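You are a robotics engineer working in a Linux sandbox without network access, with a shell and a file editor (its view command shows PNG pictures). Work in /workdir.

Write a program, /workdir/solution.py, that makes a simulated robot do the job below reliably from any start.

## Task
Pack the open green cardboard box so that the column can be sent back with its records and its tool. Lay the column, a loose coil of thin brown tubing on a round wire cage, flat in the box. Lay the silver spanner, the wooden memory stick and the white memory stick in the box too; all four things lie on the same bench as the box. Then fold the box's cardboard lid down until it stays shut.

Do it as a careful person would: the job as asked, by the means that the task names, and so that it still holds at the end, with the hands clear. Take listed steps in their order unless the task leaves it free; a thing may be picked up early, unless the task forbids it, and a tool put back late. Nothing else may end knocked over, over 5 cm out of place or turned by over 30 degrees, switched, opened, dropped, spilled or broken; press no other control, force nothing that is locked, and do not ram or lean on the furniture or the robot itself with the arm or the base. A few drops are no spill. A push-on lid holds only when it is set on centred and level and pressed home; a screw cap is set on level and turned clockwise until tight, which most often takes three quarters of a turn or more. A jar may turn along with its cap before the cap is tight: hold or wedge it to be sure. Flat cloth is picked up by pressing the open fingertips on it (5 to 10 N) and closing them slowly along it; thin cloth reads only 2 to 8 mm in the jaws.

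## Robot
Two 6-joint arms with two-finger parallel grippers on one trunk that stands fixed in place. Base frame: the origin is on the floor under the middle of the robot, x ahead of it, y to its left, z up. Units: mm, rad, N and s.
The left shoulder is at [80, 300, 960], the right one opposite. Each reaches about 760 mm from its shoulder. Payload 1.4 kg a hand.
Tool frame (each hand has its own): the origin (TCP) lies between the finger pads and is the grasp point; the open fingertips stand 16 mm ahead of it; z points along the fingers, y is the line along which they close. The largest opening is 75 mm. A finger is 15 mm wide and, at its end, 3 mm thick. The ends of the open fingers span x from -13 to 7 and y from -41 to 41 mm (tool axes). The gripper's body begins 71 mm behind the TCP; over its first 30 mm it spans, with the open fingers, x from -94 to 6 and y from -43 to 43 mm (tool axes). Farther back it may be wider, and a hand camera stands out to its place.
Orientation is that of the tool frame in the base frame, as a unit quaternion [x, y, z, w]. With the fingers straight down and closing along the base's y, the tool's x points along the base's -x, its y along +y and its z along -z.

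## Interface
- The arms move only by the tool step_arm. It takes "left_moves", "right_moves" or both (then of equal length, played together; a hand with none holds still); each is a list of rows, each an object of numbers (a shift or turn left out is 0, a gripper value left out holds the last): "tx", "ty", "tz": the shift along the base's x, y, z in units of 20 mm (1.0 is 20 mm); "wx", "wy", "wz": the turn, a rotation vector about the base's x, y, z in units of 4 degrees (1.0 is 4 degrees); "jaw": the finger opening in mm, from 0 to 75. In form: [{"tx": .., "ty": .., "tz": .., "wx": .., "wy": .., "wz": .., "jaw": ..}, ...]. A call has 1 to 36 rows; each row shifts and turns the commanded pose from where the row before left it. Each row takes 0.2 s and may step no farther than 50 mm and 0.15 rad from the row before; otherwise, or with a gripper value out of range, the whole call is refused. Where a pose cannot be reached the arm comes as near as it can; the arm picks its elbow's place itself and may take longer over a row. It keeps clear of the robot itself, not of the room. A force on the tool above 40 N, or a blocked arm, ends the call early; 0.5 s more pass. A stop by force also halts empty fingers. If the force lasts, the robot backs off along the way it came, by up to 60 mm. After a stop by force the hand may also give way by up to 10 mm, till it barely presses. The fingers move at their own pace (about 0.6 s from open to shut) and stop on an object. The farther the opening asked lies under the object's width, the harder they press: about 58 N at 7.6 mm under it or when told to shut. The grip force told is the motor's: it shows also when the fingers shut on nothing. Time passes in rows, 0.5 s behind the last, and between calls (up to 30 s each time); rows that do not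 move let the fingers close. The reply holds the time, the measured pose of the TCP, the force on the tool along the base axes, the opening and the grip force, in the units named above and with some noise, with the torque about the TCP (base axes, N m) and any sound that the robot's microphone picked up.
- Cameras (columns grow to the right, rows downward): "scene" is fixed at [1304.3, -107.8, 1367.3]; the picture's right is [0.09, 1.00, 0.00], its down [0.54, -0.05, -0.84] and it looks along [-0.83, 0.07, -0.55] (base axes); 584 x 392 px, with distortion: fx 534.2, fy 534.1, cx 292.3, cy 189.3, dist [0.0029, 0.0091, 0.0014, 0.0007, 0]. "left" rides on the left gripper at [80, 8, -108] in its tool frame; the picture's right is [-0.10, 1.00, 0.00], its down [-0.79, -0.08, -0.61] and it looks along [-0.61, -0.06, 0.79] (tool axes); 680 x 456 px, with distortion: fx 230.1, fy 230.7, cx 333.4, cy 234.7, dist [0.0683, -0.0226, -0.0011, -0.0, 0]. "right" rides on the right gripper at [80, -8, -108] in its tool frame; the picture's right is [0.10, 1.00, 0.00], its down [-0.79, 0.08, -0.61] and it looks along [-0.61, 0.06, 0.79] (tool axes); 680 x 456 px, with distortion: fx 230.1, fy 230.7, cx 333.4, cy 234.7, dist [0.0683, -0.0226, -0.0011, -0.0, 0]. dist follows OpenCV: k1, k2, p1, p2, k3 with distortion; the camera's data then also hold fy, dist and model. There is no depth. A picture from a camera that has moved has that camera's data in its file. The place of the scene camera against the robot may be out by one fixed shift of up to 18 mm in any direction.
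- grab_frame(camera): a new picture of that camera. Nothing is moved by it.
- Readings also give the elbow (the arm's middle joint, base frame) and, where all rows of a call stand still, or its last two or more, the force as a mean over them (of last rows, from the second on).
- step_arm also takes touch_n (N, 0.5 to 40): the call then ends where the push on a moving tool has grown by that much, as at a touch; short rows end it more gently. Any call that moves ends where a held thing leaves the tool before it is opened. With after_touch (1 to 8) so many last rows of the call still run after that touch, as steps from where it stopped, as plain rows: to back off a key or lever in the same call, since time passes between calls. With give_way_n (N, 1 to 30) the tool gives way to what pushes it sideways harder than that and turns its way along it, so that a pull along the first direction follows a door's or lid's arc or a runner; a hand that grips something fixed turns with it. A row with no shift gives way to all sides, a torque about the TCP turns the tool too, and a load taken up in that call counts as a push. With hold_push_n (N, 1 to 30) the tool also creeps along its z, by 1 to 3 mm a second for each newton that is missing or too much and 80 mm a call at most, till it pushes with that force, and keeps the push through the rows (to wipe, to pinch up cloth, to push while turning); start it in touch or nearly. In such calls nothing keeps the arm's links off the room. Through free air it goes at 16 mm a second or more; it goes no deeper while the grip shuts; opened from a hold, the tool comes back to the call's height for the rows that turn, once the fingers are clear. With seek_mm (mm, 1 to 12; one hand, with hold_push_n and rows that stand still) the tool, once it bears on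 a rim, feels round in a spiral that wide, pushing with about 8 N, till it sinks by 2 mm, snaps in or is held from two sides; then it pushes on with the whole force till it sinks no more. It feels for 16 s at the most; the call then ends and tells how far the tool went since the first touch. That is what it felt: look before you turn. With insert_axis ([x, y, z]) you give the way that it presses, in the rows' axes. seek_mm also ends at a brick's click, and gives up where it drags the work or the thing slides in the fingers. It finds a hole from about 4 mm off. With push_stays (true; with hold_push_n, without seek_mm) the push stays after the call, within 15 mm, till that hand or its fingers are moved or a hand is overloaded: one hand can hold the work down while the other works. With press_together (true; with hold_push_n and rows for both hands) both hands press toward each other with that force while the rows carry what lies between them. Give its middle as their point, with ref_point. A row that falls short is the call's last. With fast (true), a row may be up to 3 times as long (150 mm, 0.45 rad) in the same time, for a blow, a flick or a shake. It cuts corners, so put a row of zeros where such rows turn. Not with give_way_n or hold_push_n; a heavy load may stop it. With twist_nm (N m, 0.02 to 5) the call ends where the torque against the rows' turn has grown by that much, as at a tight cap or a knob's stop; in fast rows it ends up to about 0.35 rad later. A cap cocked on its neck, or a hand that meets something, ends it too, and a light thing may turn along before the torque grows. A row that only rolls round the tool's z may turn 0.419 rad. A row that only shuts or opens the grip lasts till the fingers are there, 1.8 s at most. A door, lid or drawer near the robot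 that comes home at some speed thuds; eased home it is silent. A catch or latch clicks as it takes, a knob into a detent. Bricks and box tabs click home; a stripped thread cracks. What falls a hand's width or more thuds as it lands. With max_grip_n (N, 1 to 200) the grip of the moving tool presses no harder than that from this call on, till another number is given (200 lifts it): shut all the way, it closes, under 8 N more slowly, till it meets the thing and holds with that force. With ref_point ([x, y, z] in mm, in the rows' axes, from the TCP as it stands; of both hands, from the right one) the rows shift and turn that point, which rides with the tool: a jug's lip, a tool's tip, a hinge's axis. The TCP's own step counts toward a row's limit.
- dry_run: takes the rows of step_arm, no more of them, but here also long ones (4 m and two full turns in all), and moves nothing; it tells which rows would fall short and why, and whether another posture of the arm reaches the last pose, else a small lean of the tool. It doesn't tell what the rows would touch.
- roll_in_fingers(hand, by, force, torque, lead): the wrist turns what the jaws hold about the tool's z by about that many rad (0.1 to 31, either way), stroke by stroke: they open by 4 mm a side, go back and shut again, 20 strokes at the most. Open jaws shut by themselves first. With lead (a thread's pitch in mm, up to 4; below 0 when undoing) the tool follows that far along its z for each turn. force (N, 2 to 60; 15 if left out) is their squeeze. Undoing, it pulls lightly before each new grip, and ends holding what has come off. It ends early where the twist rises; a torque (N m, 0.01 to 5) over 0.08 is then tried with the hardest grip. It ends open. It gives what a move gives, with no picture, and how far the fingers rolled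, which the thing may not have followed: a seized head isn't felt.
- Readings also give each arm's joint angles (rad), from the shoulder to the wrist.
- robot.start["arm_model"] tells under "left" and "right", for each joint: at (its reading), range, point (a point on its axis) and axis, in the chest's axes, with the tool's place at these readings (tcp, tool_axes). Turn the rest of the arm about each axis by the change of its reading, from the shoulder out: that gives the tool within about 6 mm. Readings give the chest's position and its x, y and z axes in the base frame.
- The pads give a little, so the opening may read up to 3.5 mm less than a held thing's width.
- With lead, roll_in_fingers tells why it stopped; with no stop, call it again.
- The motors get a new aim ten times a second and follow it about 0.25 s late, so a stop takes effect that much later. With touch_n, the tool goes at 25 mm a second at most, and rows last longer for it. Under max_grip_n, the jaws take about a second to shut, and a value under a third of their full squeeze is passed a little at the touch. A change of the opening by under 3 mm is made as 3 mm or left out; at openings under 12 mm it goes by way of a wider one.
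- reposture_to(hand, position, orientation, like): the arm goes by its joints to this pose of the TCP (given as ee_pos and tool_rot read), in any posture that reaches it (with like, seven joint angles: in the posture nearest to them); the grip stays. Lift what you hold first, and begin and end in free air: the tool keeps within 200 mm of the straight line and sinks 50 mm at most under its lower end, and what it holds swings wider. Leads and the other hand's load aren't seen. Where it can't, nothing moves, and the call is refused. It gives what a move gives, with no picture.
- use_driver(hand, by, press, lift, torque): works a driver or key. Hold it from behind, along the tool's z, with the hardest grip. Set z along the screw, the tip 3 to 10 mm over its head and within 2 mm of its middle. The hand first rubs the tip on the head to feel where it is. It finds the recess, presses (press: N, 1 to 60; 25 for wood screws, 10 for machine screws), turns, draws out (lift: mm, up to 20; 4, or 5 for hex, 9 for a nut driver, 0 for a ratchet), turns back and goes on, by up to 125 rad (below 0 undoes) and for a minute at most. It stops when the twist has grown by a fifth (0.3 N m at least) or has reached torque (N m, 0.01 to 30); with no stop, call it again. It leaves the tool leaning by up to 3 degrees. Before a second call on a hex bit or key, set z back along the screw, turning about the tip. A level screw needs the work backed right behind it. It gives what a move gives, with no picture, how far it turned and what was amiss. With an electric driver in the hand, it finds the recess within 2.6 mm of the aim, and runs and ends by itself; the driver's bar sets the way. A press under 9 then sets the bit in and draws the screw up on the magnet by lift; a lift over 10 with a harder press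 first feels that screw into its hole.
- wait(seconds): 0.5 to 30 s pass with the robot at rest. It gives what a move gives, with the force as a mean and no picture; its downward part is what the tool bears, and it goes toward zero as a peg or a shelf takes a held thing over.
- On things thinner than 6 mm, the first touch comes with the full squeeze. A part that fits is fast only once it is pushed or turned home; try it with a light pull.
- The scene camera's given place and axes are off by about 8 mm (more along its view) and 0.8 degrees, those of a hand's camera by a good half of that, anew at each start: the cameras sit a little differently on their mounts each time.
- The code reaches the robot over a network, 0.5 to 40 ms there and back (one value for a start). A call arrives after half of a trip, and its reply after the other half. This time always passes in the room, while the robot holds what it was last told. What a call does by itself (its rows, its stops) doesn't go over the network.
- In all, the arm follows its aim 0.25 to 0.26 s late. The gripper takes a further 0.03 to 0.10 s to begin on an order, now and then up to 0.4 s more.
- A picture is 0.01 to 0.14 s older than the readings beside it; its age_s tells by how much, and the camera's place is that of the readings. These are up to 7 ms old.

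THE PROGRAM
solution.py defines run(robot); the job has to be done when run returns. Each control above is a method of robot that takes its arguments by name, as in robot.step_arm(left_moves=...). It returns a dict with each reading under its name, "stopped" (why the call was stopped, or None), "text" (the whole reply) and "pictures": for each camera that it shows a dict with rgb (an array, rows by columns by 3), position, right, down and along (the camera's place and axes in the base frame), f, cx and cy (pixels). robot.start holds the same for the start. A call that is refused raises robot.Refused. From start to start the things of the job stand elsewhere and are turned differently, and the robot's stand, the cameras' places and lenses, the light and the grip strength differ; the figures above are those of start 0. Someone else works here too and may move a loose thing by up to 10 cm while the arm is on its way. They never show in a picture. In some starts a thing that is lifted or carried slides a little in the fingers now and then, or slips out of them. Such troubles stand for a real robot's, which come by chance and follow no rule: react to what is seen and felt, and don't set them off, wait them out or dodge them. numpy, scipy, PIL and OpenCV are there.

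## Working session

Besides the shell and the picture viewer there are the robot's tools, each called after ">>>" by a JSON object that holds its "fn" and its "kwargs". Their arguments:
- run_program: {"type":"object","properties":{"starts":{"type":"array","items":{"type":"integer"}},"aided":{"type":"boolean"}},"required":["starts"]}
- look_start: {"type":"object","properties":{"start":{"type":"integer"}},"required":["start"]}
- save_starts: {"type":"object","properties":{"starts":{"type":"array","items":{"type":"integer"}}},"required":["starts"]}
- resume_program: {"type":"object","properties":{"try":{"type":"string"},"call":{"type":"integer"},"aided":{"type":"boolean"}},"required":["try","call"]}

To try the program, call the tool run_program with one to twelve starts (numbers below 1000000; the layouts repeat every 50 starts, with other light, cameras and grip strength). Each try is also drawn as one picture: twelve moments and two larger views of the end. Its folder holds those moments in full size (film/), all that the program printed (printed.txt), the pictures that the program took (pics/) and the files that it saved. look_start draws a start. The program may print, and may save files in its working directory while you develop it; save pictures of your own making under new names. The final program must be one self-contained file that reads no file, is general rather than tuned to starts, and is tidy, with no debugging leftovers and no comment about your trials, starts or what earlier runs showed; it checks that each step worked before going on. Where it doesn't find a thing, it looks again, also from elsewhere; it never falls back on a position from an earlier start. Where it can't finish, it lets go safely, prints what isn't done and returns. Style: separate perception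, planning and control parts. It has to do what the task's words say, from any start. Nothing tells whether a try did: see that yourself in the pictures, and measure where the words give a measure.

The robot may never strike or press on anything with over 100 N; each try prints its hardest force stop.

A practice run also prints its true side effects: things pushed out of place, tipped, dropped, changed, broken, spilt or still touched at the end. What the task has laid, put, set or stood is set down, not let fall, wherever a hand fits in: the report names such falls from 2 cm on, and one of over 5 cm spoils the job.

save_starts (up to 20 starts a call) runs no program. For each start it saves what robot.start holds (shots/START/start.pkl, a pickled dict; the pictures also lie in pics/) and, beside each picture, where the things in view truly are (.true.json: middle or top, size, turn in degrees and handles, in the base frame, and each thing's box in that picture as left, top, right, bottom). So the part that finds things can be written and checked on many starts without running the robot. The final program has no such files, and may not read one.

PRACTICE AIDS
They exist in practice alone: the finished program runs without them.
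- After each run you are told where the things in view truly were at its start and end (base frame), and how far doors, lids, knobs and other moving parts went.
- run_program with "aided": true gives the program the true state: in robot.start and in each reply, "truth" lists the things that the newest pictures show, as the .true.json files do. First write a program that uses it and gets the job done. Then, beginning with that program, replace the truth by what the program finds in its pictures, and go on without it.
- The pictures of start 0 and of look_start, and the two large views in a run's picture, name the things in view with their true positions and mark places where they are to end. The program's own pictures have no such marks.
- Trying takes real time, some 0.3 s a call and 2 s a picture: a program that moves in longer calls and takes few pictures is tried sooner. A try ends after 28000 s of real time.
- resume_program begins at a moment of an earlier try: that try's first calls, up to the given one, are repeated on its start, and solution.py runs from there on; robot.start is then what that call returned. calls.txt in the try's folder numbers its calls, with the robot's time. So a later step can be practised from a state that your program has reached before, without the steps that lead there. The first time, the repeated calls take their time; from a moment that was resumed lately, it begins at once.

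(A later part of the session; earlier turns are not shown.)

```bash
cd /workdir; cat dev/dbg.py; cat src/a_head.py src/b_geom.py
```

```text
# ---- development tracing
import pickle, time, traceback
np.set_printoptions(precision=1, suppress=True, linewidth=220)
NAMES = {COLUMN: 'capillary column', SPANNER: '10 mm spanner', WOODEN_STICK: 'wooden memory stick', WHITE_STICK: 'white memory stick'}
D = type('D', (), dict(th={}, job=None, log=[], npic=0, ncall=0, fresh=set()))
def note(r):
    for t in r.get('truth') or []:
        n = t['name'] + ('T' if 'top' in t else ''); D.th[n] = t
def tbox():
    l, b = D.th.get('column box lid'), D.th.get('column box')
    if l is None or b is None: return None
    return Box(b['centre'][0], b['centre'][1], b['yaw'] * DEG, l['now'] * DEG)
def tt(kind):
    t = D.th.get(NAMES[kind])
    return t and Thing(kind, np.array(t['centre'], float), (t['yaw'] + (0 if 'spanner' in t['name'] else 90)) * DEG)
def P(*a): print(f"[{D.job.link.reading['t']:5.0f} c{D.ncall} p{D.npic}]", *a, file=open('trace.txt', 'a'))
def _picture(self, camera):
    r = self.robot.grab_frame(camera=camera); note(r); D.npic += 1; D.ncall += 1
    D.log.append((camera, r['pictures'][camera], {k: v for k, v in self.reading.items() if k not in ('pictures', 'text', 'truth', 'arm_model')},
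                  dict(D.th), D.job.eyes.calibration.mean.copy(), D.job.eyes.calibration.cov.copy(), dict(D.job.loads), dict(D.job.things)))
    return r['pictures'][camera]
Link.picture = _picture
_step = Link.step
def step(self, hand, rows, **o):
    D.ncall += 1
    s = _step(self, hand, rows, **o)
    if self.reading.get('heard'): P('HEARD', self.reading['heard'])
    if 'short' in self.reading['text']: P('SHORT', [l for l in self.reading['text'].split('\n') if 'short' in l])
    return s
Link.step = step
_settle = Eyes.settle
def settle(self, view, fit):
    ok = _settle(self, view, fit); b, t = self.box, tbox()
    e = '' if t is None else np.array([b.x - t.x, b.y - t.y, wrap(b.yaw - t.yaw) / DEG, (b.lid - t.lid) / DEG])
    x = '' if view.camera == 'scene' else f'off {self.calibration.offsets(view.camera) / DEG} doubt {self.calibration.doubt(view.camera, view.angles[view.camera]):.1f}'
    if view.camera != 'scene' or not ok or fit.surprise > 12: P(f'   fit {view.camera} {"ok " if ok else "BAD"} n{fit.count} {fit.share:.2f} s{fit.surprise:.0f} err', e, x)
    return ok
Eyes.settle = settle
_find_thing = find_thing
def find_thing(kind, views, box, area, known, rng):
    th, sc = _find_thing(kind, views, box, area, known, rng); t, tb = tt(kind), tbox(); e = ''
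    if th is not None and t is not None and tb is not None:
        e = f'err {(th.centre - box.world(tb.local(t.centre)))[:2]} yaw {wrap(th.yaw - t.yaw) / DEG:.0f}'
    P(f'   spot {kind.name} {[v.camera[0] for v in views]} {sc:.2f}', None if th is None else th.centre[:2], e)
    return th, sc
_misplacement = misplacement
def misplacement(*a):
    r = _misplacement(*a); P('   is_there', r); return r
def traced(cls, name, after=None):
    f = getattr(cls, name)
    def g(self, *a, **k):
        if not after: P(name, *[x.name if isinstance(x, Kind) else (np.array([x.x, x.y, x.yaw / DEG, x.lid / DEG]) if isinstance(x, Box) else x) for x in a if not isinstance(x, (np.ndarray, list)) and not (isinstance(x, tuple) and isinstance(x[0], np.ndarray))])
        r = f(self, *a, **k)
        if after: P('  ', name, after(self))
        return r
    setattr(cls, name, g)
for n in ('survey', 'pack', 'pick', 'lay', 'slide_leg', 'swing_lid', 'recover', 'shut_lid'): traced(Job, n)
def st(a): return f"{a.hand} p {a.pose[0]} miss {a.miss} F {a.link.reading[a.hand + '_ft_force']} jaw {a.jaw}"
for n in ('touch_down', 'grip', 'open', 'settle'): traced(Arm, n, st)
_correct = Arm.correct
def correct(self):
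    if np.linalg.norm(self.miss) > 10: P('   BIGMISS', st(self))
    _correct(self)
Arm.correct = correct
_travel = Job.travel
def travel(self, hand, goal, jaw=None, halt=False):
    t0 = self.link.reading['t']; _travel(self, hand, goal, jaw, halt); a = self.arms[hand]
    P(f'   travel {st(a)} clear {self.body(hand, a.jaw).clearance(a.angles):.0f} {self.link.reading["t"] - t0:.0f}s')
Job.travel = travel
_pt = plan_transfer
_ps = plan_stage
def show(name, fmt):
    f = globals()[name]
    def g(*a, **k):
        import sys
        r = f(*a, **k)
        if sys._getframe(1).f_code.co_name in ('pack', 'aim_at', 'lay', 'slide_box', 'swing_lid', '<dictcomp>'): P('  ', name, fmt(r))
        return r
    globals()[name] = g
show('plan_transfer', lambda r: f'{r.grasp_cost:.0f}+{r.lay_cost:.0f} grasp {r.grasp[:3] / DEG} {r.grasp[3]:.2f} lay {r.lay[:2]} {r.lay[2:] / DEG}')
show('plan_stage', lambda r: f'{r.hand} {r.slot} {r.cost:.0f}')
show('plan_legs', lambda r: f'{r[1]:.0f} {[(l[0], l[1][0]) for l in r[0]]}')
show('plan_swing', lambda r: f'{r[1]:.0f} {np.round(r[0], 2).tolist()}')
show('plan_lay', lambda r: f'{r[:2]} {r[2:] / DEG}')
_Job_init = Job.__init__
_persist = Job.persist
_sb = Setback.__init__
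Setback.__init__ = lambda self, m: (P('SETBACK', m), _sb(self, m))[1]
def init(self, robot):
    note(robot.start); _Job_init(self, robot); D.job = self
Job.__init__ = init
_run = run
def run(robot):
    t0 = time.time()
    try: _run(robot)
    except Exception: P(traceback.format_exc()); print('CRASH', traceback.format_exc()[-300:])
    for e in D.log: e[1]['rgb'] = cv2.imencode('.png', np.ascontiguousarray(e[1]['rgb']))[1]
    def plain(o): return {(k.name if isinstance(k, Kind) else k): ((v.kind.name, v.hold) if isinstance(v, Load) else (v.centre, v.yaw)) for k, v in o.items()}
    pickle.dump(([(*e[:6], plain(e[6]), plain(e[7])) for e in D.log], robot.start), open('log.pkl', 'wb'))
    P(f'real {time.time() - t0:.0f}s cpu {time.process_time():.0f}s')
"""Pack the column, the spanner and both memory sticks into the green box and shut its lid.

Parts: geometry (arms, box), perception, planning, control, and the job itself.
Lengths are in mm and angles in rad; poses are (position, rotation matrix) in the base frame.
"""
from contextlib import suppress
from copy import copy
from dataclasses import astuple, dataclass, field, replace

import cv2
import numpy as np
from scipy import ndimage
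from scipy.optimize import least_squares
from scipy.spatial.transform import Rotation

# ======================================================================================
# Geometry
# ======================================================================================

DEG = np.pi / 180
UP = np.array([0.0, 0.0, 1.0])
HANDS = ("left", "right")

BENCH_Z = 750.0
BOX_HALF = np.array([150.0, 107.5])     # along the hinge, across it
BOX_HEIGHT, CARD, LID_LENGTH = 98.0, 3.0, 215.0
LID_AJAR, LID_NEARLY_SHUT = 80 * DEG, 10 * DEG      # the lid of the open box stands at about the first
FLOOR_Z, RIM_Z = BENCH_Z + CARD, BENCH_Z + BOX_HEIGHT
CAGE_INNER, CAGE_OUTER, CAGE_HEIGHT = 64.0, 84.0, 34.0
TAG_INNER, TAG_HALF = 45.0, 25.0        # the column's stiff tag stands inward from the top of the cage
WIDE_OPEN = 75.0
FINGER_TIP = 16.0                       # how far the fingertips stand ahead of the TCP


def unit(v):
    return v / np.maximum(np.linalg.norm(v, axis=-1, keepdims=True), 1e-9)


def wrap(a):
    return (a + np.pi) % (2 * np.pi) - np.pi


def turn(axis, angle):
    """Rotation matrices about the x (0), y (1) or z (2) axis, for any array of angles."""
    c, s = np.cos(angle), np.sin(angle)
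    i, j = (axis + 1) % 3, (axis + 2) % 3
    m = np.zeros(np.shape(angle) + (3, 3))
    m[..., axis, axis] = 1
    m[..., i, i], m[..., j, j], m[..., i, j], m[..., j, i] = c, c, -s, s
    return m


def exp_rot(vector):
    return Rotation.from_rotvec(vector).as_matrix()


def log_rot(matrix):
    return Rotation.from_matrix(matrix).as_rotvec()


def transposed(m):
    return np.swapaxes(m, -1, -2)


def rotate(m, v):
    return (m @ np.asarray(v, float)[..., None])[..., 0]


def chained(outer, inner):
    """The pose that inner, given in the frame outer, has in the frame that outer is given in."""
    return outer[0] + rotate(outer[1], inner[0]), outer[1] @ inner[1]


def inverted(pose):
    return -rotate(transposed(pose[1]), pose[0]), transposed(pose[1])


def shifted(pose, change):
    """A pose moved by change[:3] and turned by change[3:], both in its own axes."""
    return chained(pose, (change[:3], exp_rot(change[3:])))


def read_pose(reading, hand):
    return np.array(reading[hand + "_ee_pos"], float), Rotation.from_quat(reading[hand + "_tool_rot"]).as_matrix()


def tool_rotation(heading, pitch, roll=0.0):
    """Fingers down, then leant by pitch toward the heading and rolled about the heading."""
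    return turn(2, heading) @ turn(0, roll) @ turn(1, np.pi - pitch)


def refine(cost, samples, low, high, rng, rounds=14, shrink=0.8):
    """The best sample and its cost, by ever finer random draws round the best ones."""
    low, high = np.array(low, float), np.array(high, float)
    costs = cost(samples)
    for step in range(rounds):
        best = np.argsort(costs)[:48 - 42 * step // rounds]
        samples, costs = samples[best], costs[best]
        spread = (high - low) * 0.12 * shrink ** step * (rng.random((400, len(low))) < 0.5)
        fresh = np.clip(samples[rng.integers(len(best), size=400)] + rng.normal(size=spread.shape) * spread, low, high)
        samples, costs = np.vstack([samples, fresh]), np.r_[costs, cost(fresh)]
    return samples[np.argmin(costs)], costs.min()


class Kinematics:
    """One arm. Its angles: azimuth, shoulder, elbow, wrist pitch, wrist lean, tool roll."""

    def __init__(self, model, chest):
        joints = [0, 1, 3, 4, 5, 6]
        point = np.array(model["point"])[joints] + chest
        axis = np.array(model["axis"])[joints]
        tcp, rot = np.array(model["tcp"]) + chest, np.array(model["tool_axes"]).T
        wrist = point[4] + axis[4] * (axis[4] @ (point[5] - point[4]))
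        self.base = np.array([*point[0, :2], point[1, 2]])
        self.offset = np.linalg.norm(point[1] - self.base)
        self.upper = np.linalg.norm(point[2] - point[1])
        self.fore = np.linalg.norm(point[3] - point[2])
        self.drop = np.linalg.norm(wrist - point[3])
        self.hand = rot.T @ (tcp - wrist)
        now = self.inverse(tcp, rot)[0]
        sign = np.sign(np.sum(axis * self.axes(now), axis=1))
        travel = np.array(model["range"])[joints] - np.array(model["at"])[joints, None]
        self.low, self.high = np.sort(now[:, None] + sign[:, None] * travel, axis=1).T
        self.low[2] = 0.2               # the elbow is never stretched straight

    def chain(self, q):
        """Places of shoulder, elbow, pitch joint, wrist and TCP, and the links' rotations."""
        plane = turn(2, q[..., 0])
        upper, fore, pitch = (plane @ turn(1, q[..., 1:k].sum(-1)) for k in (2, 3, 4))
        lean = pitch @ turn(0, q[..., 4])
        tool = lean @ turn(2, q[..., 5])
        shoulder = self.base + self.offset * plane[..., 0]
        elbow = shoulder + self.upper * upper[..., 2]
        knuckle = elbow + self.fore * fore[..., 2]
        wrist = knuckle + self.drop * pitch[..., 2]
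        return (shoulder, elbow, knuckle, wrist, wrist + tool @ self.hand), (upper, fore, pitch, lean, tool)

    def forward(self, q):
        places, rotations = self.chain(q)
        return places[-1], rotations[-1]

    def axes(self, q):
        upper, _, pitch, _, tool = self.chain(q)[1]
        return np.array([UP, upper[:, 1], upper[:, 1], upper[:, 1], pitch[:, 0], tool[:, 2]])

    def inverse(self, p, rot):
        """Elbow-up angles for poses, and by how much each pose is too far away."""
        wrist = p - rot @ self.hand - self.base
        azimuth = np.arctan2(wrist[..., 1], wrist[..., 0])
        local = turn(2, -azimuth) @ rot
        pitch = np.arctan2(local[..., 0, 2], local[..., 2, 2]) % (2 * np.pi)
        lean = -np.arcsin(np.clip(local[..., 1, 2], -1, 1))
        roll = np.arctan2(local[..., 1, 0], local[..., 1, 1])
        out = np.hypot(wrist[..., 0], wrist[..., 1]) - self.offset - self.drop * np.sin(pitch)
        up = wrist[..., 2] - self.drop * np.cos(pitch)
        span = np.hypot(out, up)
        elbow = np.arccos(np.clip((span ** 2 - self.upper ** 2 - self.fore ** 2) / (2 * self.upper * self.fore), -1, 1))
        shoulder = np.arctan2(out, up) - np.arctan2(self.fore * np.sin(elbow), self.upper + self.fore * np.cos(elbow))
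        q = np.stack([azimuth, shoulder, elbow, pitch - shoulder - elbow, lean, roll], -1)
        return q, np.maximum(span - self.upper - self.fore, 0)

    def solve(self, p, rot):
        """Angles for poses, and their room: the least angle to a joint's limit (below 0: out of reach)."""
        q, beyond = self.inverse(p, rot)
        return q, self.room(q) - beyond / 100

    def room(self, q):
        return np.minimum(q - self.low, self.high - q).min(-1)


@dataclass
class Box:
    """The box's frame has x along the hinge and the hinge on the +y side; lid is 0 when shut."""
    x: float
    y: float
    yaw: float
    lid: float

    @property
    def frame(self):
        return np.array([self.x, self.y, 0.0]), turn(2, self.yaw)

    def lid_frame(self, angle=None):
        """Origin on the hinge, x against the hinge, y out to the lid's free edge, z out of its top."""
        origin, rot = self.frame
        angle = self.lid if angle is None else angle
        return origin + rot @ [0, BOX_HALF[1], RIM_Z + 1], rot @ turn(2, np.pi) @ turn(0, angle)

    def local(self, points):
        origin, rot = self.frame
        return (points - origin) @ rot

    def world(self, points):
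        origin, rot = self.frame
        return points @ rot.T + origin

    def holds(self, points):
        return np.all(np.abs(self.local(points)[..., :2]) < BOX_HALF, -1)


@dataclass(frozen=True)
class Kind:
    name: str
    size: tuple                         # length, width, height
    grip_width: float                   # its width and its height where the fingers take it
    grip_height: float
    opening: float                      # the opening with which they come to it
    grip_at: float = 0.0                # the middle of the stretch that can be gripped, along the thing
    grip_range: float = 0.0


COLUMN = Kind("column", (168.0, 168.0, CAGE_HEIGHT), 20.0, CAGE_HEIGHT, 52.0)
SPANNER = Kind("spanner", (141.0, 23.0, 7.0), 10.0, 4.0, 38.0, 0.0, 30.0)
WOODEN_STICK = Kind("wooden memory stick", (64.0, 21.0, 10.0), 21.0, 10.0, 44.0, -4.0, 10.0)
WHITE_STICK = Kind("white memory stick", (45.0, 19.0, 8.0), 19.0, 8.0, 42.0, -4.0, 4.0)
KINDS = (COLUMN, SPANNER, WOODEN_STICK, WHITE_STICK)


@dataclass
class Thing:
    """A thing lying flat; x runs along it: toward a stick's plug, toward the column's tag."""
    kind: Kind
    centre: np.ndarray
    yaw: float = 0.0
    likeness: float = 0.0               # how plainly it was seen

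    @property
    def frame(self):
        return self.centre, turn(2, self.yaw)

    @property
    def ground(self):
        return self.centre[2] - self.kind.size[2] / 2



@dataclass
class World:
    """What is known of the bench."""
    box: Box
    things: list
    front: float = 0.0                  # the x of the bench's edge
    home: Box = None                    # where the box belongs

    def without(self, kind):
        return replace(self, things=[thing for thing in self.things if thing.kind is not kind])

    def thing(self, kind):
        return next((thing for thing in self.things if thing.kind is kind), None)

    def with_box(self, box):
        """The world after the box has been slid, with what is in it."""
        def moved(thing):
            return replace(thing, centre=box.world(self.box.local(thing.centre)), yaw=thing.yaw + box.yaw - self.box.yaw)

        return replace(self, box=box, things=[moved(each) if self.box.holds(each.centre) else each for each in self.things])


def outside(*gaps):
    """Signed distance to a solid that is bounded along axes at right angles, from the gap on each."""
    return np.sqrt(sum(np.maximum(g, 0) ** 2 for g in gaps)) + np.minimum(np.maximum.reduce(gaps), 0)


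def wall_distance(box, points):
    x, y, z = np.moveaxis(box.local(points), -1, 0)
    middle = BOX_HALF - CARD / 2
    return outside(np.abs(outside(np.abs(x) - middle[0], np.abs(y) - middle[1])) - CARD / 2, z - RIM_Z)


def lid_distance(box, points, angle=None):
    origin, rot = box.lid_frame(angle)
    x, y, z = np.moveaxis((points - origin) @ rot, -1, 0)
    return outside(np.abs(x) - BOX_HALF[0], np.abs(y - LID_LENGTH / 2) - LID_LENGTH / 2, np.abs(z) - CARD / 2)


def thing_distance(thing, points):
    x, y, z = np.moveaxis((points - thing.centre) @ thing.frame[1], -1, 0)
    length, width, height = thing.kind.size
    if thing.kind is COLUMN:
        radial = np.hypot(x, y)
        tag = outside(np.maximum(x - CAGE_INNER, TAG_INNER - x), np.abs(y) - TAG_HALF)
        return outside(np.minimum(np.maximum(radial - CAGE_OUTER, CAGE_INNER - radial), tag), z - height / 2)
    return outside(np.abs(x) - length / 2, np.abs(y) - width / 2, z - height / 2)
```

```bash
cd /workdir; cat src/d2_things.py src/d4_eyes.py
```

```text
# ======================================================================================
# Perception: the things
# ======================================================================================

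BENCH_AREA = np.array([[260.0, -600.0], [800.0, 620.0]])
ORANGE, WHITE, METAL, LABEL, PLAIN = range(5)       # what a spot may look like


def around(centre, reach):
    return np.array([centre[:2] - reach, centre[:2] + reach])


def ramp(values, zero, one):
    return np.clip((values - zero) / (one - zero), 0, 1)


def patch(x0, x1, y0, y1, step=3.5):
    return corners(np.linspace(x0, x1, int((x1 - x0) / step) + 1), np.linspace(y0, y1, int((y1 - y0) / step) + 1), [0])[:, :2]


def arc(radius, count, x=0.0):
    angles = np.arange(count) * 2 * np.pi / count
    return np.column_stack([x + radius * np.cos(angles), radius * np.sin(angles)])


def border(x0, x1, half):
    """Strips just outside the long sides and the back of a stick's body."""
    return [patch(x0, x1, half + 2, half + 6), patch(x0, x1, -half - 6, -half - 2), patch(x0 - 6, x0 - 2, -half, half)]


@dataclass(frozen=True)
class Template:
    """How a thing looks from above: parts (look, weight, points), and strips round it that do not have its look."""
    height: float
    parts: list
    strips: list
    threshold: float


TEMPLATES = {
    COLUMN: Template(17, [(ORANGE, 0.25, np.vstack([arc(r, 48)[k * 12:k * 12 + 12] for r in (72, 74, 76)])) for k in range(4)],
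                     [arc(40, 24), arc(105, 48)], 0.35),
    SPANNER: Template(4, [(METAL, 0.25, patch(-52, -2, -3, 3, 3)), (METAL, 0.25, patch(2, 50, -3, 3, 3)),
                          (METAL, 0.25, arc(5.5, 8, -62)), (METAL, 0.25, np.vstack([patch(52, 64, y, y) for y in (-7, 7)]))],
                      [patch(-48, 42, 8, 12, 4), patch(-48, 42, -12, -8, 4), patch(-82, -75, -4, 4), patch(75, 82, -4, 4)], 0.45),
    WOODEN_STICK: Template(9, [(ORANGE, 0.45, patch(-30, -8, -8.5, 8.5)), (ORANGE, 0.45, patch(-4, 18, -8.5, 8.5)),
                               (METAL, 0.1, patch(23, 31, -4, 4))], border(-32, 20, 10.5) + [patch(24, 28, -10, 10)], 0.5),
    WHITE_STICK: Template(7, [(WHITE, 0.375, patch(-21, -8, -8, 8, 3)), (WHITE, 0.375, patch(-5, 8, -8, 8, 3)),
                              (METAL, 0.25, patch(12, 21, -4.5, 4.5, 3))], border(-22.5, 9.5, 9.5) + [patch(25, 29, -8, 8)], 0.35),
}


def card_solids(box):
    """The box's four walls and its lid, a little thickened."""
    (origin, rot, low, high), lid = box_solids(box)
    solids = [(*lid[:2], lid[2] - 3, lid[3] + 3)]
    for axis, end in np.ndindex(2, 2):
        bounds = np.array([low - 3, high + 3])
        bounds[1 - end, axis] = bounds[end, axis] + (CARD + 6) * (1 - 2 * end)
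        solids.append((origin, rot, *bounds))
    return solids


def in_sight(view, box, points):
    """The pixels of points, and whether neither the robot nor the box hides them."""
    local = view.local(points)
    pixels = view.lens.project(local)
    seen = view.lens.sees(pixels) & (local[..., 2] > 30) & (sample(view.hidden, pixels) == 0)
    for solid in card_solids(box):
        seen[seen] = ~rays_hit(solid, view.pose[0], points[seen], 1)
    return pixels, seen


def bench_front(views, box):
    """The x of the bench's front edge: the line along y across which the light changes most."""
    xs = np.arange(240, 560, 2.0)
    points = corners(xs, np.arange(-500, 400, 6), [BENCH_Z]).reshape(len(xs), -1, 3)
    change, count = 0, 30
    for view in views:
        pixels, seen = in_sight(view, box, points)
        light, seen = np.log(sample(view.colour, pixels) + 0.03), seen & ~box.holds(points)
        both = seen[4:] & seen[:-4]
        change += np.sum(np.minimum(np.abs(light[4:] - light[:-4]).max(-1), 0.25) * both, 1)
        count += both.sum(1)
    return xs[2 + np.argmax(ndimage.uniform_filter1d(change / count, 3))]


def local_median(values, seen, size):
    """The median round each spot, with unseen spots filled from the nearest seen ones."""
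    nearest = ndimage.distance_transform_edt(~seen[::4, ::4], return_distances=False, return_indices=True)
    coarse = ndimage.median_filter(values[::4, ::4][tuple(nearest)], size // 4 | 1, mode="nearest")
    return cv2.resize(coarse, None, fx=4, fy=4)[:values.shape[0], :values.shape[1]]


class TopView:
    """What some views show of a level plane, but for the known things: how much each spot has of each look. Rows run along x."""

    STEP = 1.5

    def __init__(self, views, world, area, height):
        self.low, self.box, self.height = area[0], world.box, height
        xs, ys = (np.arange(a, b, self.STEP, dtype=np.float32) for a, b in area.T)
        self.points = np.stack([*np.meshgrid(xs, ys, indexing="ij"), np.full((len(xs), len(ys)), height, np.float32)], -1)
        self.in_box = self.box.holds(self.points)
        looks, weights = np.zeros((len(xs), len(ys), 5), np.float32), np.zeros((len(xs), len(ys)), np.float32)
        for view in views:
            eye, (pixels, seen) = view.pose[0], in_sight(view, self.box, self.points)
            seen &= self.in_box | (self.points[..., 0] > world.front)
            for thing in world.things:
                near = seen & (np.abs(self.points - thing.centre).max(-1) < thing.kind.size[0])
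                seen[near] = ~self.covered(thing, eye, self.points[near])
            if seen[::4, ::4].sum() > 20:
                weight = seen * (view.lens.focal[0] * (eye[2] - height) / np.sum((self.points - eye) ** 2, -1)) ** 2
                looks += weight[..., None] * self.looks_of(sample(view.colour, pixels), seen)
                weights += weight
        self.maps = np.dstack([looks / np.maximum(weights, 1e-9)[..., None], weights > 0]).astype(np.float32)

    def covered(self, thing, eye, points):
        """Whether the eye sees a thing in the direction of points."""
        shares = (thing.ground + np.array([0, 0.5, 1]) * thing.kind.size[2] - self.height) / (eye[2] - self.height)
        return thing_distance(thing, points + shares[:, None, None] * (eye - points)).min(0) < 4

    def looks_of(self, colour, seen):
        red, green, blue = np.moveaxis(cv2.GaussianBlur(colour, (0, 0), 0.7), -1, 0)
        light, tint = np.log(0.3 * red + 0.6 * green + 0.1 * blue + 0.03), (blue - 0.75 * green - 0.25 * red) / (green + 0.05)
        verdure = (green - 0.7 * red - 0.3 * blue) / (green + 0.03)
        ground_light, ground_tint, ground_verdure = (local_median(values, seen, int(66 / self.STEP)) for values in (light, tint, verdure))
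        lighter, bluer = light - ground_light, tint - ground_tint
        not_card = ramp(verdure / np.maximum(ground_verdure, 0.04), 0.75, 0.45)
        orange = ramp((red - blue) / (red + blue + 0.05), 0.06, 0.22) * (red > 1.1 * green)
        grey = ramp(tint, 0.16, 0.1) * ramp(tint, -0.12, -0.06) * ramp(np.abs(red - green) / (green + 0.05), 0.2, 0.1)
        white = np.clip(bluer / 0.045 + np.clip(lighter / 0.2, -1.2, 0.8), 0, 1) * ramp(light, -1.5, -1.0)
        metal = np.clip(np.maximum(np.abs(lighter) / 0.25, bluer / 0.05) - 0.15, 0, 1)
        white = grey * np.where(self.in_box, not_card * ramp(lighter, 0.1, 0.4), white)
        metal = grey * np.where(self.in_box, not_card, metal)
        on_bench = ramp(ground_light, -0.9, -0.6) * ramp(ground_tint, 0.035, 0.02)
        plain = ramp(np.abs(bluer), 0.05, 0.02) * ramp(np.abs(lighter + 0.1), 0.6, 0.25) * on_bench
        return np.dstack([orange, white, metal, white * metal, plain])

    def read(self, look, points, poses):
        """For each pose (x, y, yaw): the mean look over those of the points that are seen, and their share."""
        world = points @ transposed(turn(2, poses[:, 2])[:, :2, :2]) + poses[:, None, :2]
        pixels = ((world - self.low) / self.STEP)[..., ::-1].astype(np.float32)
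        value, seen = (cv2.remap(np.ascontiguousarray(self.maps[..., k]), pixels, None, cv2.INTER_LINEAR).mean(1) for k in (look, -1))
        return value / np.maximum(seen, 0.3), seen

    def scores(self, template, poses):
        parts, shares = np.array([self.read(look, points, poses) for look, _, points in template.parts]).transpose(1, 0, 2)
        weights = np.array([weight for _, weight, _ in template.parts])
        main = [k for k, part in enumerate(template.parts) if part[1] == weights.max()]
        strips = np.array([self.read(template.parts[0][0], points, poses)[0] for points in template.strips])
        score = 0.7 * weights @ parts + 0.3 * parts[main].min(0) - 0.7 * strips.mean(0) - 0.3 * strips.max(0)
        plain = np.sort([self.read(PLAIN, points, poses)[0] for points in template.strips], axis=0)
        alone = 0.5 + 0.5 * plain[-1] if template.parts[0][0] == ORANGE else ramp(0.15 * plain[0] + 0.85 * plain[1:].mean(0), 0.2, 0.85)
        return score * np.where(self.box.holds(poses), 1, alone) * np.minimum(weights @ shares / 0.7, 1)

    def best_near(self, kind, pose, rng):
        span = np.array([10, 10, 15 * DEG])
        pose, cost = refine(lambda trial: -self.scores(TEMPLATES[kind], trial), pose[None], pose - span, pose + span, rng, rounds=7)
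        return pose, -cost

    def find(self, kind, rng):
        """The pose (x, y, yaw) at which the maps are most like the thing, and its score."""
        template = TEMPLATES[kind]
        look = self.maps[..., template.parts[0][0]]
        if kind is COLUMN:
            spots, yaws = self.points[::4, ::4].reshape(-1, 3), [0]
        else:
            plain = np.where(self.in_box, 1, cv2.blur(self.maps[..., PLAIN], (25, 25)))
            merit = (cv2.GaussianBlur(look, (0, 0), 2) * plain)[::3, ::3].ravel()
            spots, yaws = self.points[::3, ::3].reshape(-1, 3)[np.argsort(-merit)[:1200]], np.arange(36) * 10 * DEG
        poses = np.vstack([spots * [1, 1, 0] + [0, 0, yaw] for yaw in yaws])
        scores = np.concatenate([self.scores(template, poses[k:k + 20000]) for k in range(0, len(poses), 20000)])
        found = []
        for _ in range(3):
            first = poses[np.argmax(scores)]
            found.append(self.best_near(kind, first, rng))
            scores[(np.linalg.norm(poses[:, :2] - first[:2], axis=1) < 25) & (np.cos(poses[:, 2] - first[2]) > 0)] = -1
        return max(found, key=lambda pair: pair[1])


def tag_direction(views, world, centre):
    """The direction from the column's centre to its tag."""
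    top = TopView(views, world, around(centre, CAGE_OUTER), centre[2] + CAGE_HEIGHT / 2)
    poses = centre * [1, 1, 0] + corners([0], [0], np.arange(120) * 3 * DEG)
    tag, beside = (top.read(LABEL, patch(x0, x1, 2 - TAG_HALF, TAG_HALF - 2), poses)[0]
                   for x0, x1 in ((TAG_INNER + 3, CAGE_INNER - 3), (TAG_INNER - 11, TAG_INNER - 5)))
    return poses[np.argmax(tag - 0.5 * beside), 2]


def top_view_for(kind, views, world, area):
    """Beyond the bench's edge only the column's colour is told from the floor's."""
    world = replace(world, front=world.front - CAGE_OUTER) if kind is COLUMN else world
    return TopView(views, world, area, BENCH_Z + TEMPLATES[kind].height)


def find_thing(kind, views, world, area, rng):
    """The thing of this kind in an area, or None. The world's things are not taken for it."""
    pose, score = top_view_for(kind, views, world, area).find(kind, rng)
    if score < TEMPLATES[kind].threshold:
        return None
    centre = np.array([*pose[:2], (FLOOR_Z if world.box.holds(pose) else BENCH_Z) + kind.size[2] / 2])
    return Thing(kind, centre, tag_direction(views, replace(world, front=0), centre) if kind is COLUMN else pose[2], score)


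def misplacement(thing, views, world, rng):
    """From where a thing is thought to be to where views show it: zero if they show it poorly, None if it has gone."""
    kind = thing.kind
    top = top_view_for(kind, views, world, around(thing.centre, 60 + kind.size[0] / 2))
    starts = np.array([*thing.centre[:2], thing.yaw]) + corners([0], (-12, 0, 12), [0]) @ thing.frame[1].T
    pose, score = max((top.best_near(kind, start, rng) for start in starts), key=lambda pair: pair[1])
    return (pose - thing.centre) * [1, 1, 0] * (score > TEMPLATES[kind].threshold) if score > 0.2 else None


# ======================================================================================
# Perception: pictures as calibrated views
# ======================================================================================

class Eyes:
    """Turns pictures into calibrated views, and keeps track of the box."""

    def __init__(self, start):
        self.calibration = Calibration(start)
        self.whites = {}
        self.mount_known, self.box_known = set(), False

    @property
    def box(self):
        return self.calibration.box

    def view(self, camera, picture, reading, loads):
        """A view in which the arms and their loads (balls in the tool frame) are masked."""
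        white = bench_colour(picture)
        if white is not None or camera not in self.whites:
            self.whites[camera] = np.percentile(picture["rgb"], 95, axis=(0, 1)).astype(np.float32) if white is None else white
        poses = {hand: read_pose(reading, hand) for hand in HANDS}
        if camera in HANDS:
            poses[camera] = chained(told_pose(picture), inverted(self.calibration.mounts[camera]))
        angles = {hand: self.calibration.nominal[hand].inverse(*poses[hand])[0] for hand in HANDS}
        view = View(camera, picture, self.whites[camera], angles, {hand: reading[hand + "_gripper_width"] for hand in HANDS})
        if camera in HANDS and camera not in self.mount_known:
            fit = self.calibration.fit_fingers(view)
            if fit.good and fit.share > 0.65:
                self.calibration.adopt(fit)
                self.mount_known.add(camera)
        view.pose = self.calibration.camera_pose(view)
        for hand in HANDS:
            kin, q = self.calibration.kinematics(hand), angles[hand] + self.calibration.offsets(hand)
            p, rot = kin.forward(q)
            if hand in loads:
                view.hide_balls(loads[hand][:, :3] @ rot.T + p, loads[hand][:, 3] + 6)
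            if hand == camera:
                view.hide_solids([solid @ rot.T + p for solid in hand_solids(view.jaws[hand])], 4 if hand in self.mount_known else 12)
            else:
                centres, radii = arm_balls(kin, q, hand_balls(view.jaws[hand]))
                view.hide_balls(centres, radii + 8)
        return view

    def settle(self, view, fit):
        """Takes a fit over if it is good."""
        if fit.good:
            self.calibration.adopt(fit)
        view.pose = self.calibration.camera_pose(view)
        return fit.good

    def follow_box(self, view):
        """Whether the view shows the box where it is thought to be."""
        return self.settle(view, self.calibration.fit_box(view))

    def track_box(self, view, guesses):
        """Whether the view shows the box: near one of the guesses if there are any, or at rest, or anywhere."""
        box, fits = self.box, []
        if self.box_known:
            fits = [self.calibration.fit_box(view, guess) for guess in guesses or [None]]
            if not any(fit.good and fit.share > 0.8 for fit in fits):
                fits += [self.calibration.fit_box(view, replace(box, lid=lid)) for lid in {0, box.lid, LID_AJAR}]
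        if not any(fit.good and fit.share > 0.65 for fit in fits):
            lids = {0, LID_AJAR, max(box.lid, LID_AJAR)} if self.box_known else [LID_AJAR]
            fits += [self.calibration.fit_box(view, guess) for guess in guess_box(view, lids)]
        merits = [fit.good * fit.count * fit.share for fit in fits]
        merits[0] *= 1.15               # what was expected is preferred
        found = self.settle(view, fits[np.argmax(merits)])
        self.box_known |= found
        return found
```

```bash
cd /workdir; cat src/e_clear.py src/f_path.py src/g_grasp.py
```

```text
# ======================================================================================
# Planning: clearance
# ======================================================================================

BEAM_FRONT, BEAM_TOP = 150.0, 905.0      # the beam that carries the arms
THING_SCALE = 1.5                       # grazing a thing matters less than shoving the box
# Balls (x, y, z, radius) that fill the hand, in the tool frame; a finger's y counts from its pad.
FINGER_BALLS = np.array(
    [(x, 1.5, 13.5, 2.5) for x in (4, -3)] + [(x, 3, 2, 3.5) for x in (3, -5, -12)]
    + [(x, 5, -12, 6) for x in (1, -10, -20)] + [(x, 8, -28, 9) for x in (-2, -18, -34)]
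    + [(-4, 13, -44, 12), (-28, 11, -44, 11), (-52, 9, -46, 10)]
    + [(-7, 18, -58, 14), (-34, 14, -58, 12), (-60, 11, -58, 11), (-85, 9, -58, 9)], float)
BODY_BALLS = np.array(
    [(x, y, -76, 13) for x in (-84, -58, -30, -4) for y in (-33, 33)]
    + [(x, y, -74, 13) for x in (-84, -4) for y in (-11, 11)] + [(-44, 0, -74, 16)]
    + [(-80, y, -102, 17) for y in (-15, 15)] + [(-44, 0, z, 31) for z in (-105, -130, -155, -180)]
    + [(x, 0, -114, 8) for x in (-4, 12, 28, 44, 60)] + [(72, 0, -114, 11), (86, 0, -114, 20)], float)
# Balls on the arm's links: (joint that they start from, link whose axes they use, x, y, z, radius).
LINK_BALLS = ([(0, 0, 0, 0, z, 42) for z in (90, 150, 210, 264)]
              + [(1, 1, -58 + 0.24 * z, 0, z, 37) for z in (30, 70, 110, 150, 185, 220)]
              + [(2, 2, 0, y, 0, 35) for y in (-14, 14)]
              + [(3, 2, x, 0, z, r) for x in (-48, -80) for z, r in ((0, 36), (-32, 28))])


def hand_balls(jaw):
    """The hand's balls, the fingers' first, for an opening or an array of them."""
    sides = np.repeat([0.5, -0.5, 0], [len(FINGER_BALLS), len(FINGER_BALLS), len(BODY_BALLS)])
    shut = np.vstack([FINGER_BALLS, FINGER_BALLS * [1, -1, 1, 1], BODY_BALLS])
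    return shut + np.multiply.outer(jaw, np.outer(sides, [0, 1, 0, 0]))


def thing_balls(kind):
    """Balls that fill a thing, in its own frame."""
    length, width, height = kind.size
    if kind is COLUMN:
        radius = (CAGE_OUTER - CAGE_INNER) / 2
        return np.array([((CAGE_OUTER - radius) * np.cos(a), (CAGE_OUTER - radius) * np.sin(a), z, radius)
                         for a in np.arange(28) * 2 * np.pi / 28 for z in (radius - height / 2, height / 2 - radius)])
    radius = height / 2
    return np.array([(x, y, 0, radius) for y in (radius - width / 2, width / 2 - radius)
                     for x in np.linspace(radius - length / 2, length / 2 - radius, int(length / 20) + 2)])


def arm_balls(kinematics, q, tool_balls):
    """Centres (..., n, 3) and radii (n) of the balls of a whole arm; the tool's come first."""
    places, rotations = kinematics.chain(q)
    tool = tool_balls[..., :3] @ transposed(rotations[-1]) + places[-1][..., None, :]
    links = np.stack([places[j] + rotations[k] @ np.array(ball[:3], float) for j, k, *ball in LINK_BALLS], -2)
    tool_radii = tool_balls[..., 3].reshape(-1, tool.shape[-2]).max(0, initial=0)
    return np.concatenate([tool, links], -2), np.r_[tool_radii, [ball[-1] for ball in LINK_BALLS]]


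def world_gaps(world, centres, radii, lid=True):
    """From balls to everything but the bench and the box's floor. Things count as farther off than they are."""
    beam = outside(centres[..., 0] - BEAM_FRONT, centres[..., 2] - BEAM_TOP)
    nearest = np.minimum(wall_distance(world.box, centres), beam)
    nearest = (np.minimum(nearest, lid_distance(world.box, centres)) if lid else nearest) - radii
    for thing in world.things:
        nearest = np.minimum(nearest, THING_SCALE * (thing_distance(thing, centres) - radii))
    return nearest


class Body:
    """An arm in its world, with a given opening, the balls of its load and those of the other arm."""

    def __init__(self, kinematics, world, jaw, load, other_arm):
        self.kinematics, self.world, self.other_arm = kinematics, world, other_arm
        self.balls = hand_balls(jaw) if load is None else np.vstack([hand_balls(jaw), load])

    def other_arm_distance(self, points):
        centres, radii = self.other_arm
        squares = (points ** 2).sum(-1)[..., None] - 2 * points @ centres.T + (centres ** 2).sum(-1)
        return (np.sqrt(np.maximum(squares, 0)) - radii).min(-1)

    def gaps(self, q):
        centres, radii = arm_balls(self.kinematics, q, self.balls)
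        gaps = np.minimum(world_gaps(self.world, centres, radii), centres[..., 2] - FLOOR_Z - radii)
        gaps[..., ::3] = np.minimum(gaps[..., ::3], self.other_arm_distance(centres[..., ::3, :]) - radii[::3] - 30)
        return gaps

    def clearance(self, q):
        return self.gaps(q).min(-1)


# ======================================================================================
# Planning: paths
# ======================================================================================

JOINT_REACH = np.array([550.0, 500.0, 380.0, 260.0, 200.0, 130.0])    # mm that the hand sweeps per rad


def sweep(dq):
    return np.linalg.norm(dq * JOINT_REACH, axis=-1)


def resample(path, step=None, count=None):
    along = np.r_[0, np.cumsum(sweep(np.diff(path, axis=0)) + 1e-6)]
    at = np.linspace(0, along[-1], count or int(along[-1] / step) + 2)
    return np.column_stack([np.interp(at, along, joint) for joint in path.T])


def connect(body, start, goal, margin, rng, tries=400):
    """A path that keeps the margin, by two random trees that grow toward each other."""
    kin = body.kinematics
    low = np.maximum(kin.low + 0.05, np.minimum(start, goal) - [0.5, 0.9, 0.6, 1.2, 1.0, 1.5])
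    high = np.minimum(kin.high - 0.05, np.maximum(start, goal) + [0.5, 0.3, 1.0, 0.8, 1.0, 1.5])

    def grow(tree, target):
        nodes, parents = tree
        near = int(np.argmin(sweep(np.array(nodes) - target)))
        line = resample(np.array([nodes[near], target]), 9)[1:]
        blocked = np.flatnonzero(body.clearance(line) < margin)
        free = line[:blocked[0]] if len(blocked) else line
        for q in free[::-5][::-1]:
            nodes.append(q)
            parents.append(near)
            near = len(nodes) - 1
        return len(free) > 0, len(blocked) == 0

    def branch(tree):
        nodes, parents = tree
        index, line = len(nodes) - 1, []
        while index >= 0:
            line.append(nodes[index])
            index = parents[index]
        return line

    trees = ([start], [-1]), ([goal], [-1])
    if grow(trees[0], goal)[1]:
        return np.array([start, goal])
    for attempt in range(tries):
        own, other = trees[attempt % 2], trees[1 - attempt % 2]
        target = rng.uniform(low, high)
        if attempt % 4 < 2:
            target = own[0][rng.integers(len(own[0]))] + rng.normal(size=6) * 70 / JOINT_REACH
        if grow(own, np.clip(target, kin.low + 0.05, kin.high - 0.05))[0] and grow(other, own[0][-1])[1]:
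            return np.array(branch(trees[0])[::-1] + branch(trees[1]))
    return None


def relax(body, path, margin, wanted=45.0, rounds=120):
    """Shortens a path like a rubber band while it is pushed off whatever is near."""
    kin = body.kinematics
    probes = np.vstack([np.zeros(6), np.diag(0.5 / JOINT_REACH)])

    def strain(q):
        near = np.maximum(wanted - body.gaps(q), 0) / wanted
        return 40 * (near ** 6).sum(-1) ** 0.5 + 300 * np.maximum(0.25 - kin.room(q), 0) ** 2

    for level in (70, 35, 18):
        count = int(np.clip(sweep(np.diff(path, axis=0)).sum() / level, 4, 44))
        for _ in range(rounds // 3):
            trial = resample(path, count=count)
            value = strain(trial[1:-1, None] + probes)
            push = (value[:, :1] - value[:, 1:]) / 0.5
            spacing = sweep(trial[1] - trial[0])
            pull = (trial[:-2] + trial[2:] - 2 * trial[1:-1]) * JOINT_REACH
            step = 0.35 * pull + np.clip(push * spacing ** 2 / 150, -3, 3)
            moved = trial.copy()
            moved[1:-1] = np.clip(trial[1:-1] + step / JOINT_REACH, kin.low + 0.03, kin.high - 0.03)
            if body.clearance(resample(moved, 9)).min() < margin:
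                moved = trial + 0.3 * (moved - trial)
                if body.clearance(resample(moved, 9)).min() < margin:
                    break
            path = moved
    return path


def plan_path(body, start, goal, rng):
    """Joint angles from start to goal, as clear of everything as can be had; None if there is no way."""
    ends = body.clearance(np.array([start, goal])).min()
    for margin in (20, 12, 7, 3):
        margin = min(margin, ends - 2)
        path = connect(body, start, goal, margin, rng)
        if path is not None:
            return relax(body, shorten(body, path, margin), margin - 1)
    return None


def shorten(body, path, margin):
    kept, index = [path[0]], 0
    while index < len(path) - 1:
        index = next((j for j in range(len(path) - 1, index + 1, -1)
                      if body.clearance(resample(path[[index, j]], 9)).min() >= margin), index + 1)
        kept.append(path[index])
    return np.array(kept)


# ======================================================================================
# Planning: how to take a thing and where to lay it
# ======================================================================================

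HOVER = 40.0                            # the last stretch to a thing or to the floor is straight
RELEASE = 14.0                          # by so much the fingers open to let go
PINCH = np.array([1.0, 0.0, 12.0])      # where the fingertips meet a flat thing, in the tool frame


def shortfall(value, wanted):
    """A cost that is 0 from the wanted value on, 30 at zero, and steep below."""
    return 30 * (np.maximum(wanted - value, 0) / wanted) ** 2 + 30 * np.maximum(-value, 0) / wanted


def tip_depth(rot, jaw):
    """How far the lowest corner of the fingertips is below the TCP."""
    return np.max(-rot[..., 2, :] @ corners((-5, 6), (-jaw / 2 - 2, jaw / 2 + 2), (FINGER_TIP,)).T, -1)


def way_out(rot):
    """The direction in which the hand comes to a place and leaves it."""
    return unit(UP - 0.35 * rot[..., 2])


def pose_cost(kinematics, world, poses, jaw, ground, budget):
    """The cost of being near joint limits and obstacles in poses (position, rotation) of shape (k, n, ...)."""
    q, room = kinematics.solve(*poses)
    cost = shortfall(room.min(0), 0.25)
    worth = cost < budget
    centres, radii = arm_balls(kinematics, q[:, worth], hand_balls(np.broadcast_to(jaw, cost.shape)[worth]))
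    above = np.where(radii > 8, centres[..., 2] - ground, np.inf)
    gaps = np.minimum(world_gaps(world, centres, radii), above + 4 - radii)
    cost[worth] += shortfall(gaps.min((0, 2)), 20)
    cost[~worth] += 150
    return cost


def hover(pose, share=1.0):
    return pose[0] + share * HOVER * way_out(pose[1]), pose[1]


def with_hover(p, rot):
    return np.array([p, hover((p, rot))[0]]), np.array([rot, rot])


def grasp_pose(thing, choice):
    """Choices (heading, pitch, roll, offset) as tool poses, and the thing's pose in the tool frame after the grip."""
    heading, pitch, roll, offset = np.moveaxis(choice, -1, 0)
    kind, rot = thing.kind, tool_rotation(heading, pitch, roll)
    level = transposed(tool_rotation(0.0, pitch))
    if kind is COLUMN:
        to_wall = np.where(offset < 0, -1, 1)[..., None] * np.array([0, (CAGE_INNER + CAGE_OUTER) / 2, 0]) + 2 * UP
        hold = -rotate(level, to_wall), level @ turn(2, thing.yaw - heading)
        return (thing.centre + rotate(turn(2, heading), to_wall), rot), hold
    along = (kind.grip_at + kind.grip_range * offset)[..., None] * np.array([1.0, 0, 0])
    p = thing.centre + along @ thing.frame[1].T - rot @ PINCH
    p[..., 2] = thing.ground + tip_depth(rot, kind.grip_width)
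    to_pinch = (p + rot @ PINCH - thing.centre) * UP + along
    squared = level @ turn(2, np.pi * (np.cos(heading - thing.yaw) < 0))
    return (p, rot), (PINCH - rotate(squared, to_pinch), squared)


def grasp_skew(thing, choice):
    """By how much the closing fingers have to turn the thing."""
    return wrap(2 * (choice[..., 0] - thing.yaw)) / 2 * (thing.kind is not COLUMN)


def grasp_opening(thing, choice):
    return np.minimum(thing.kind.opening + 36 * grasp_skew(thing, choice) ** 2, WIDE_OPEN)


def grasp_cost(kinematics, world, thing, choice):
    heading, pitch, roll, offset = choice.T
    kind, pose, opening = thing.kind, grasp_pose(thing, choice)[0], grasp_opening(thing, choice)
    if kind is COLUMN:
        from_tag = np.abs(wrap(heading + np.where(offset < 0, -1, 1) * np.pi / 2 - thing.yaw))
        cost = (roll / DEG) ** 2 / 3 + (pitch / DEG - 15) ** 2 / 400 + shortfall(from_tag - 45 * DEG, 25 * DEG)
    else:
        skew, apart = grasp_skew(thing, choice) / DEG, opening[:, None] * pose[1][..., 1]
        cost = skew ** 2 / 150 + (skew / 32) ** 4 + (pitch / DEG - 5) ** 2 / 250 + 6 * offset ** 2
        cost += 12 * (apart[:, 2] / kind.grip_height) ** 2      # the higher finger may pass over the thing
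        for side in (0.5, -0.5):                                # a finger beyond the bench's edge may catch on it
            tip = pose[0] + FINGER_TIP * pose[1][..., 2] + side * apart
            cost += ramp(tip[:, 0], world.front + 8, world.front + 2) * shortfall(np.maximum(2 * side * apart[:, 2], 0), 5)
    return cost + pose_cost(kinematics, world, with_hover(*pose), opening, thing.ground, 60 - cost)


def lay_pose(box, kind, hold, choice):
    """Choices (x, y, heading, pitch, roll) as tool poses at which the thing or a finger meets the box's floor.

    Pitch and roll are the thing's. Also returns the thing's poses, and how far its centre has yet to settle."""
    x, y, heading, pitch, roll = np.moveaxis(choice, -1, 0)
    thing_rot = turn(2, heading) @ turn(0, roll) @ turn(1, pitch)
    rot = thing_rot @ transposed(hold[1])
    slope = np.abs(thing_rot[..., 2, :]) * kind.size / 2
    centre = box.world(np.stack([x, y, 0 * x], -1))
    thing_depth = slope[..., 2] + (np.hypot if kind is COLUMN else np.add)(slope[..., 0], slope[..., 1])
    finger_depth = tip_depth(rot, kind.grip_width) + rotate(rot, hold[0])[..., 2]
    centre[..., 2] = FLOOR_Z + np.maximum(thing_depth, finger_depth)
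    return (centre - rotate(rot, hold[0]), rot), (centre, thing_rot), centre[..., 2] - FLOOR_Z - kind.size[2] / 2


def lay_cost(kinematics, world, kind, hold, choice):
    pose, (centre, thing_rot), settle = lay_pose(world.box, kind, hold, choice)
    cost = 0.3 * settle + settle ** 2 / (60 if kind is COLUMN else 25) + (choice[:, 3:] ** 2).sum(1) * 20
    balls = thing_balls(kind)[::2 if kind is COLUMN else 1]
    points = balls[:, :3] @ transposed(thing_rot) + centre[:, None]
    gaps = (BOX_HALF - CARD - np.abs(world.box.local(points)[..., :2])).min(-1) - balls[:, 3]
    for other in world.things:
        gaps = np.minimum(gaps, THING_SCALE * (thing_distance(replace(other, centre=other.centre + 50 * UP), points) - balls[:, 3]))
    cost += shortfall(gaps.min(1), 14) + np.maximum(gaps.mean(1) - 14, 0) / 20       # packed close, things leave room
    return cost + pose_cost(kinematics, world, with_hover(*pose), kind.grip_width + RELEASE, FLOOR_Z, 70 - cost)


def lay_bounds(kind, slot=None):
    span = BOX_HALF - CARD - min(kind.size[:2]) / 2
    low, high = [*-span, -np.pi, -0.45, -0.6], [*span, np.pi, 0.45, 0.6]
    if slot is not None:
        low[0], high[0] = np.array(slot) * span[0]
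    return low, high


GRASP_BOUNDS = [-np.pi, -25 * DEG, -25 * DEG, -1], [np.pi, 55 * DEG, 25 * DEG, 1]


def best_grasps(kinematics, world, thing, rng):
    """Some good grasps, and the cost of the best."""
    grasps = rng.uniform(*GRASP_BOUNDS, (4000, 4))
    grasps[:, 2] *= rng.random(len(grasps))
    costs = grasp_cost(kinematics, world, thing, grasps)
    return grasps[np.argsort(costs)[:60]], costs.min()


@dataclass
class Transfer:
    grasp: np.ndarray
    lay: np.ndarray
    grasp_cost: float
    lay_cost: float

    @property
    def cost(self):
        return self.grasp_cost + self.lay_cost


def plan_transfer(kinematics, world, kind, rng, slot=None, seed=None):
    """A grasp and a place on the box's floor that suit each other; slot bounds the place along the box, from -1 to 1."""
    thing, world = world.thing(kind), world.without(kind)

    def costs(choice):
        hold = grasp_pose(thing, choice[:, :4])[1]
        return grasp_cost(kinematics, world, thing, choice[:, :4]), lay_cost(kinematics, world, kind, hold, choice[:, 4:])

    low, high = (a + b for a, b in zip(GRASP_BOUNDS, lay_bounds(kind, slot)))
    grasps = best_grasps(kinematics, world, thing, rng)[0]
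    lays = rng.uniform(low[4:], high[4:], (12000, 5))
    lays[:, 3:] *= rng.random((len(lays), 1))
    starts = np.hstack([grasps[rng.integers(len(grasps), size=len(lays))], lays])
    if seed is not None:
        starts[0] = np.r_[seed.grasp, seed.lay]
    best = refine(lambda choice: sum(costs(choice)), starts, low, high, rng)[0]
    return Transfer(best[:4], best[4:], *(float(part[0]) for part in costs(best[None])))


def plan_lay(kinematics, world, kind, hold, seed, slot, rng):
    """Where and how to lay a thing that is held: as the seed says if that is still good."""
    def cost(choice):
        return lay_cost(kinematics, world, kind, hold, choice)

    low, high = lay_bounds(kind, slot)
    lays = rng.uniform(low, high, (6000, 5))
    lays[:, 3:] *= rng.random((len(lays), 1))
    best, least = refine(cost, np.vstack([seed, lays]), low, high, rng)
    return best if least < cost(seed[None])[0] - 1.5 else seed
```

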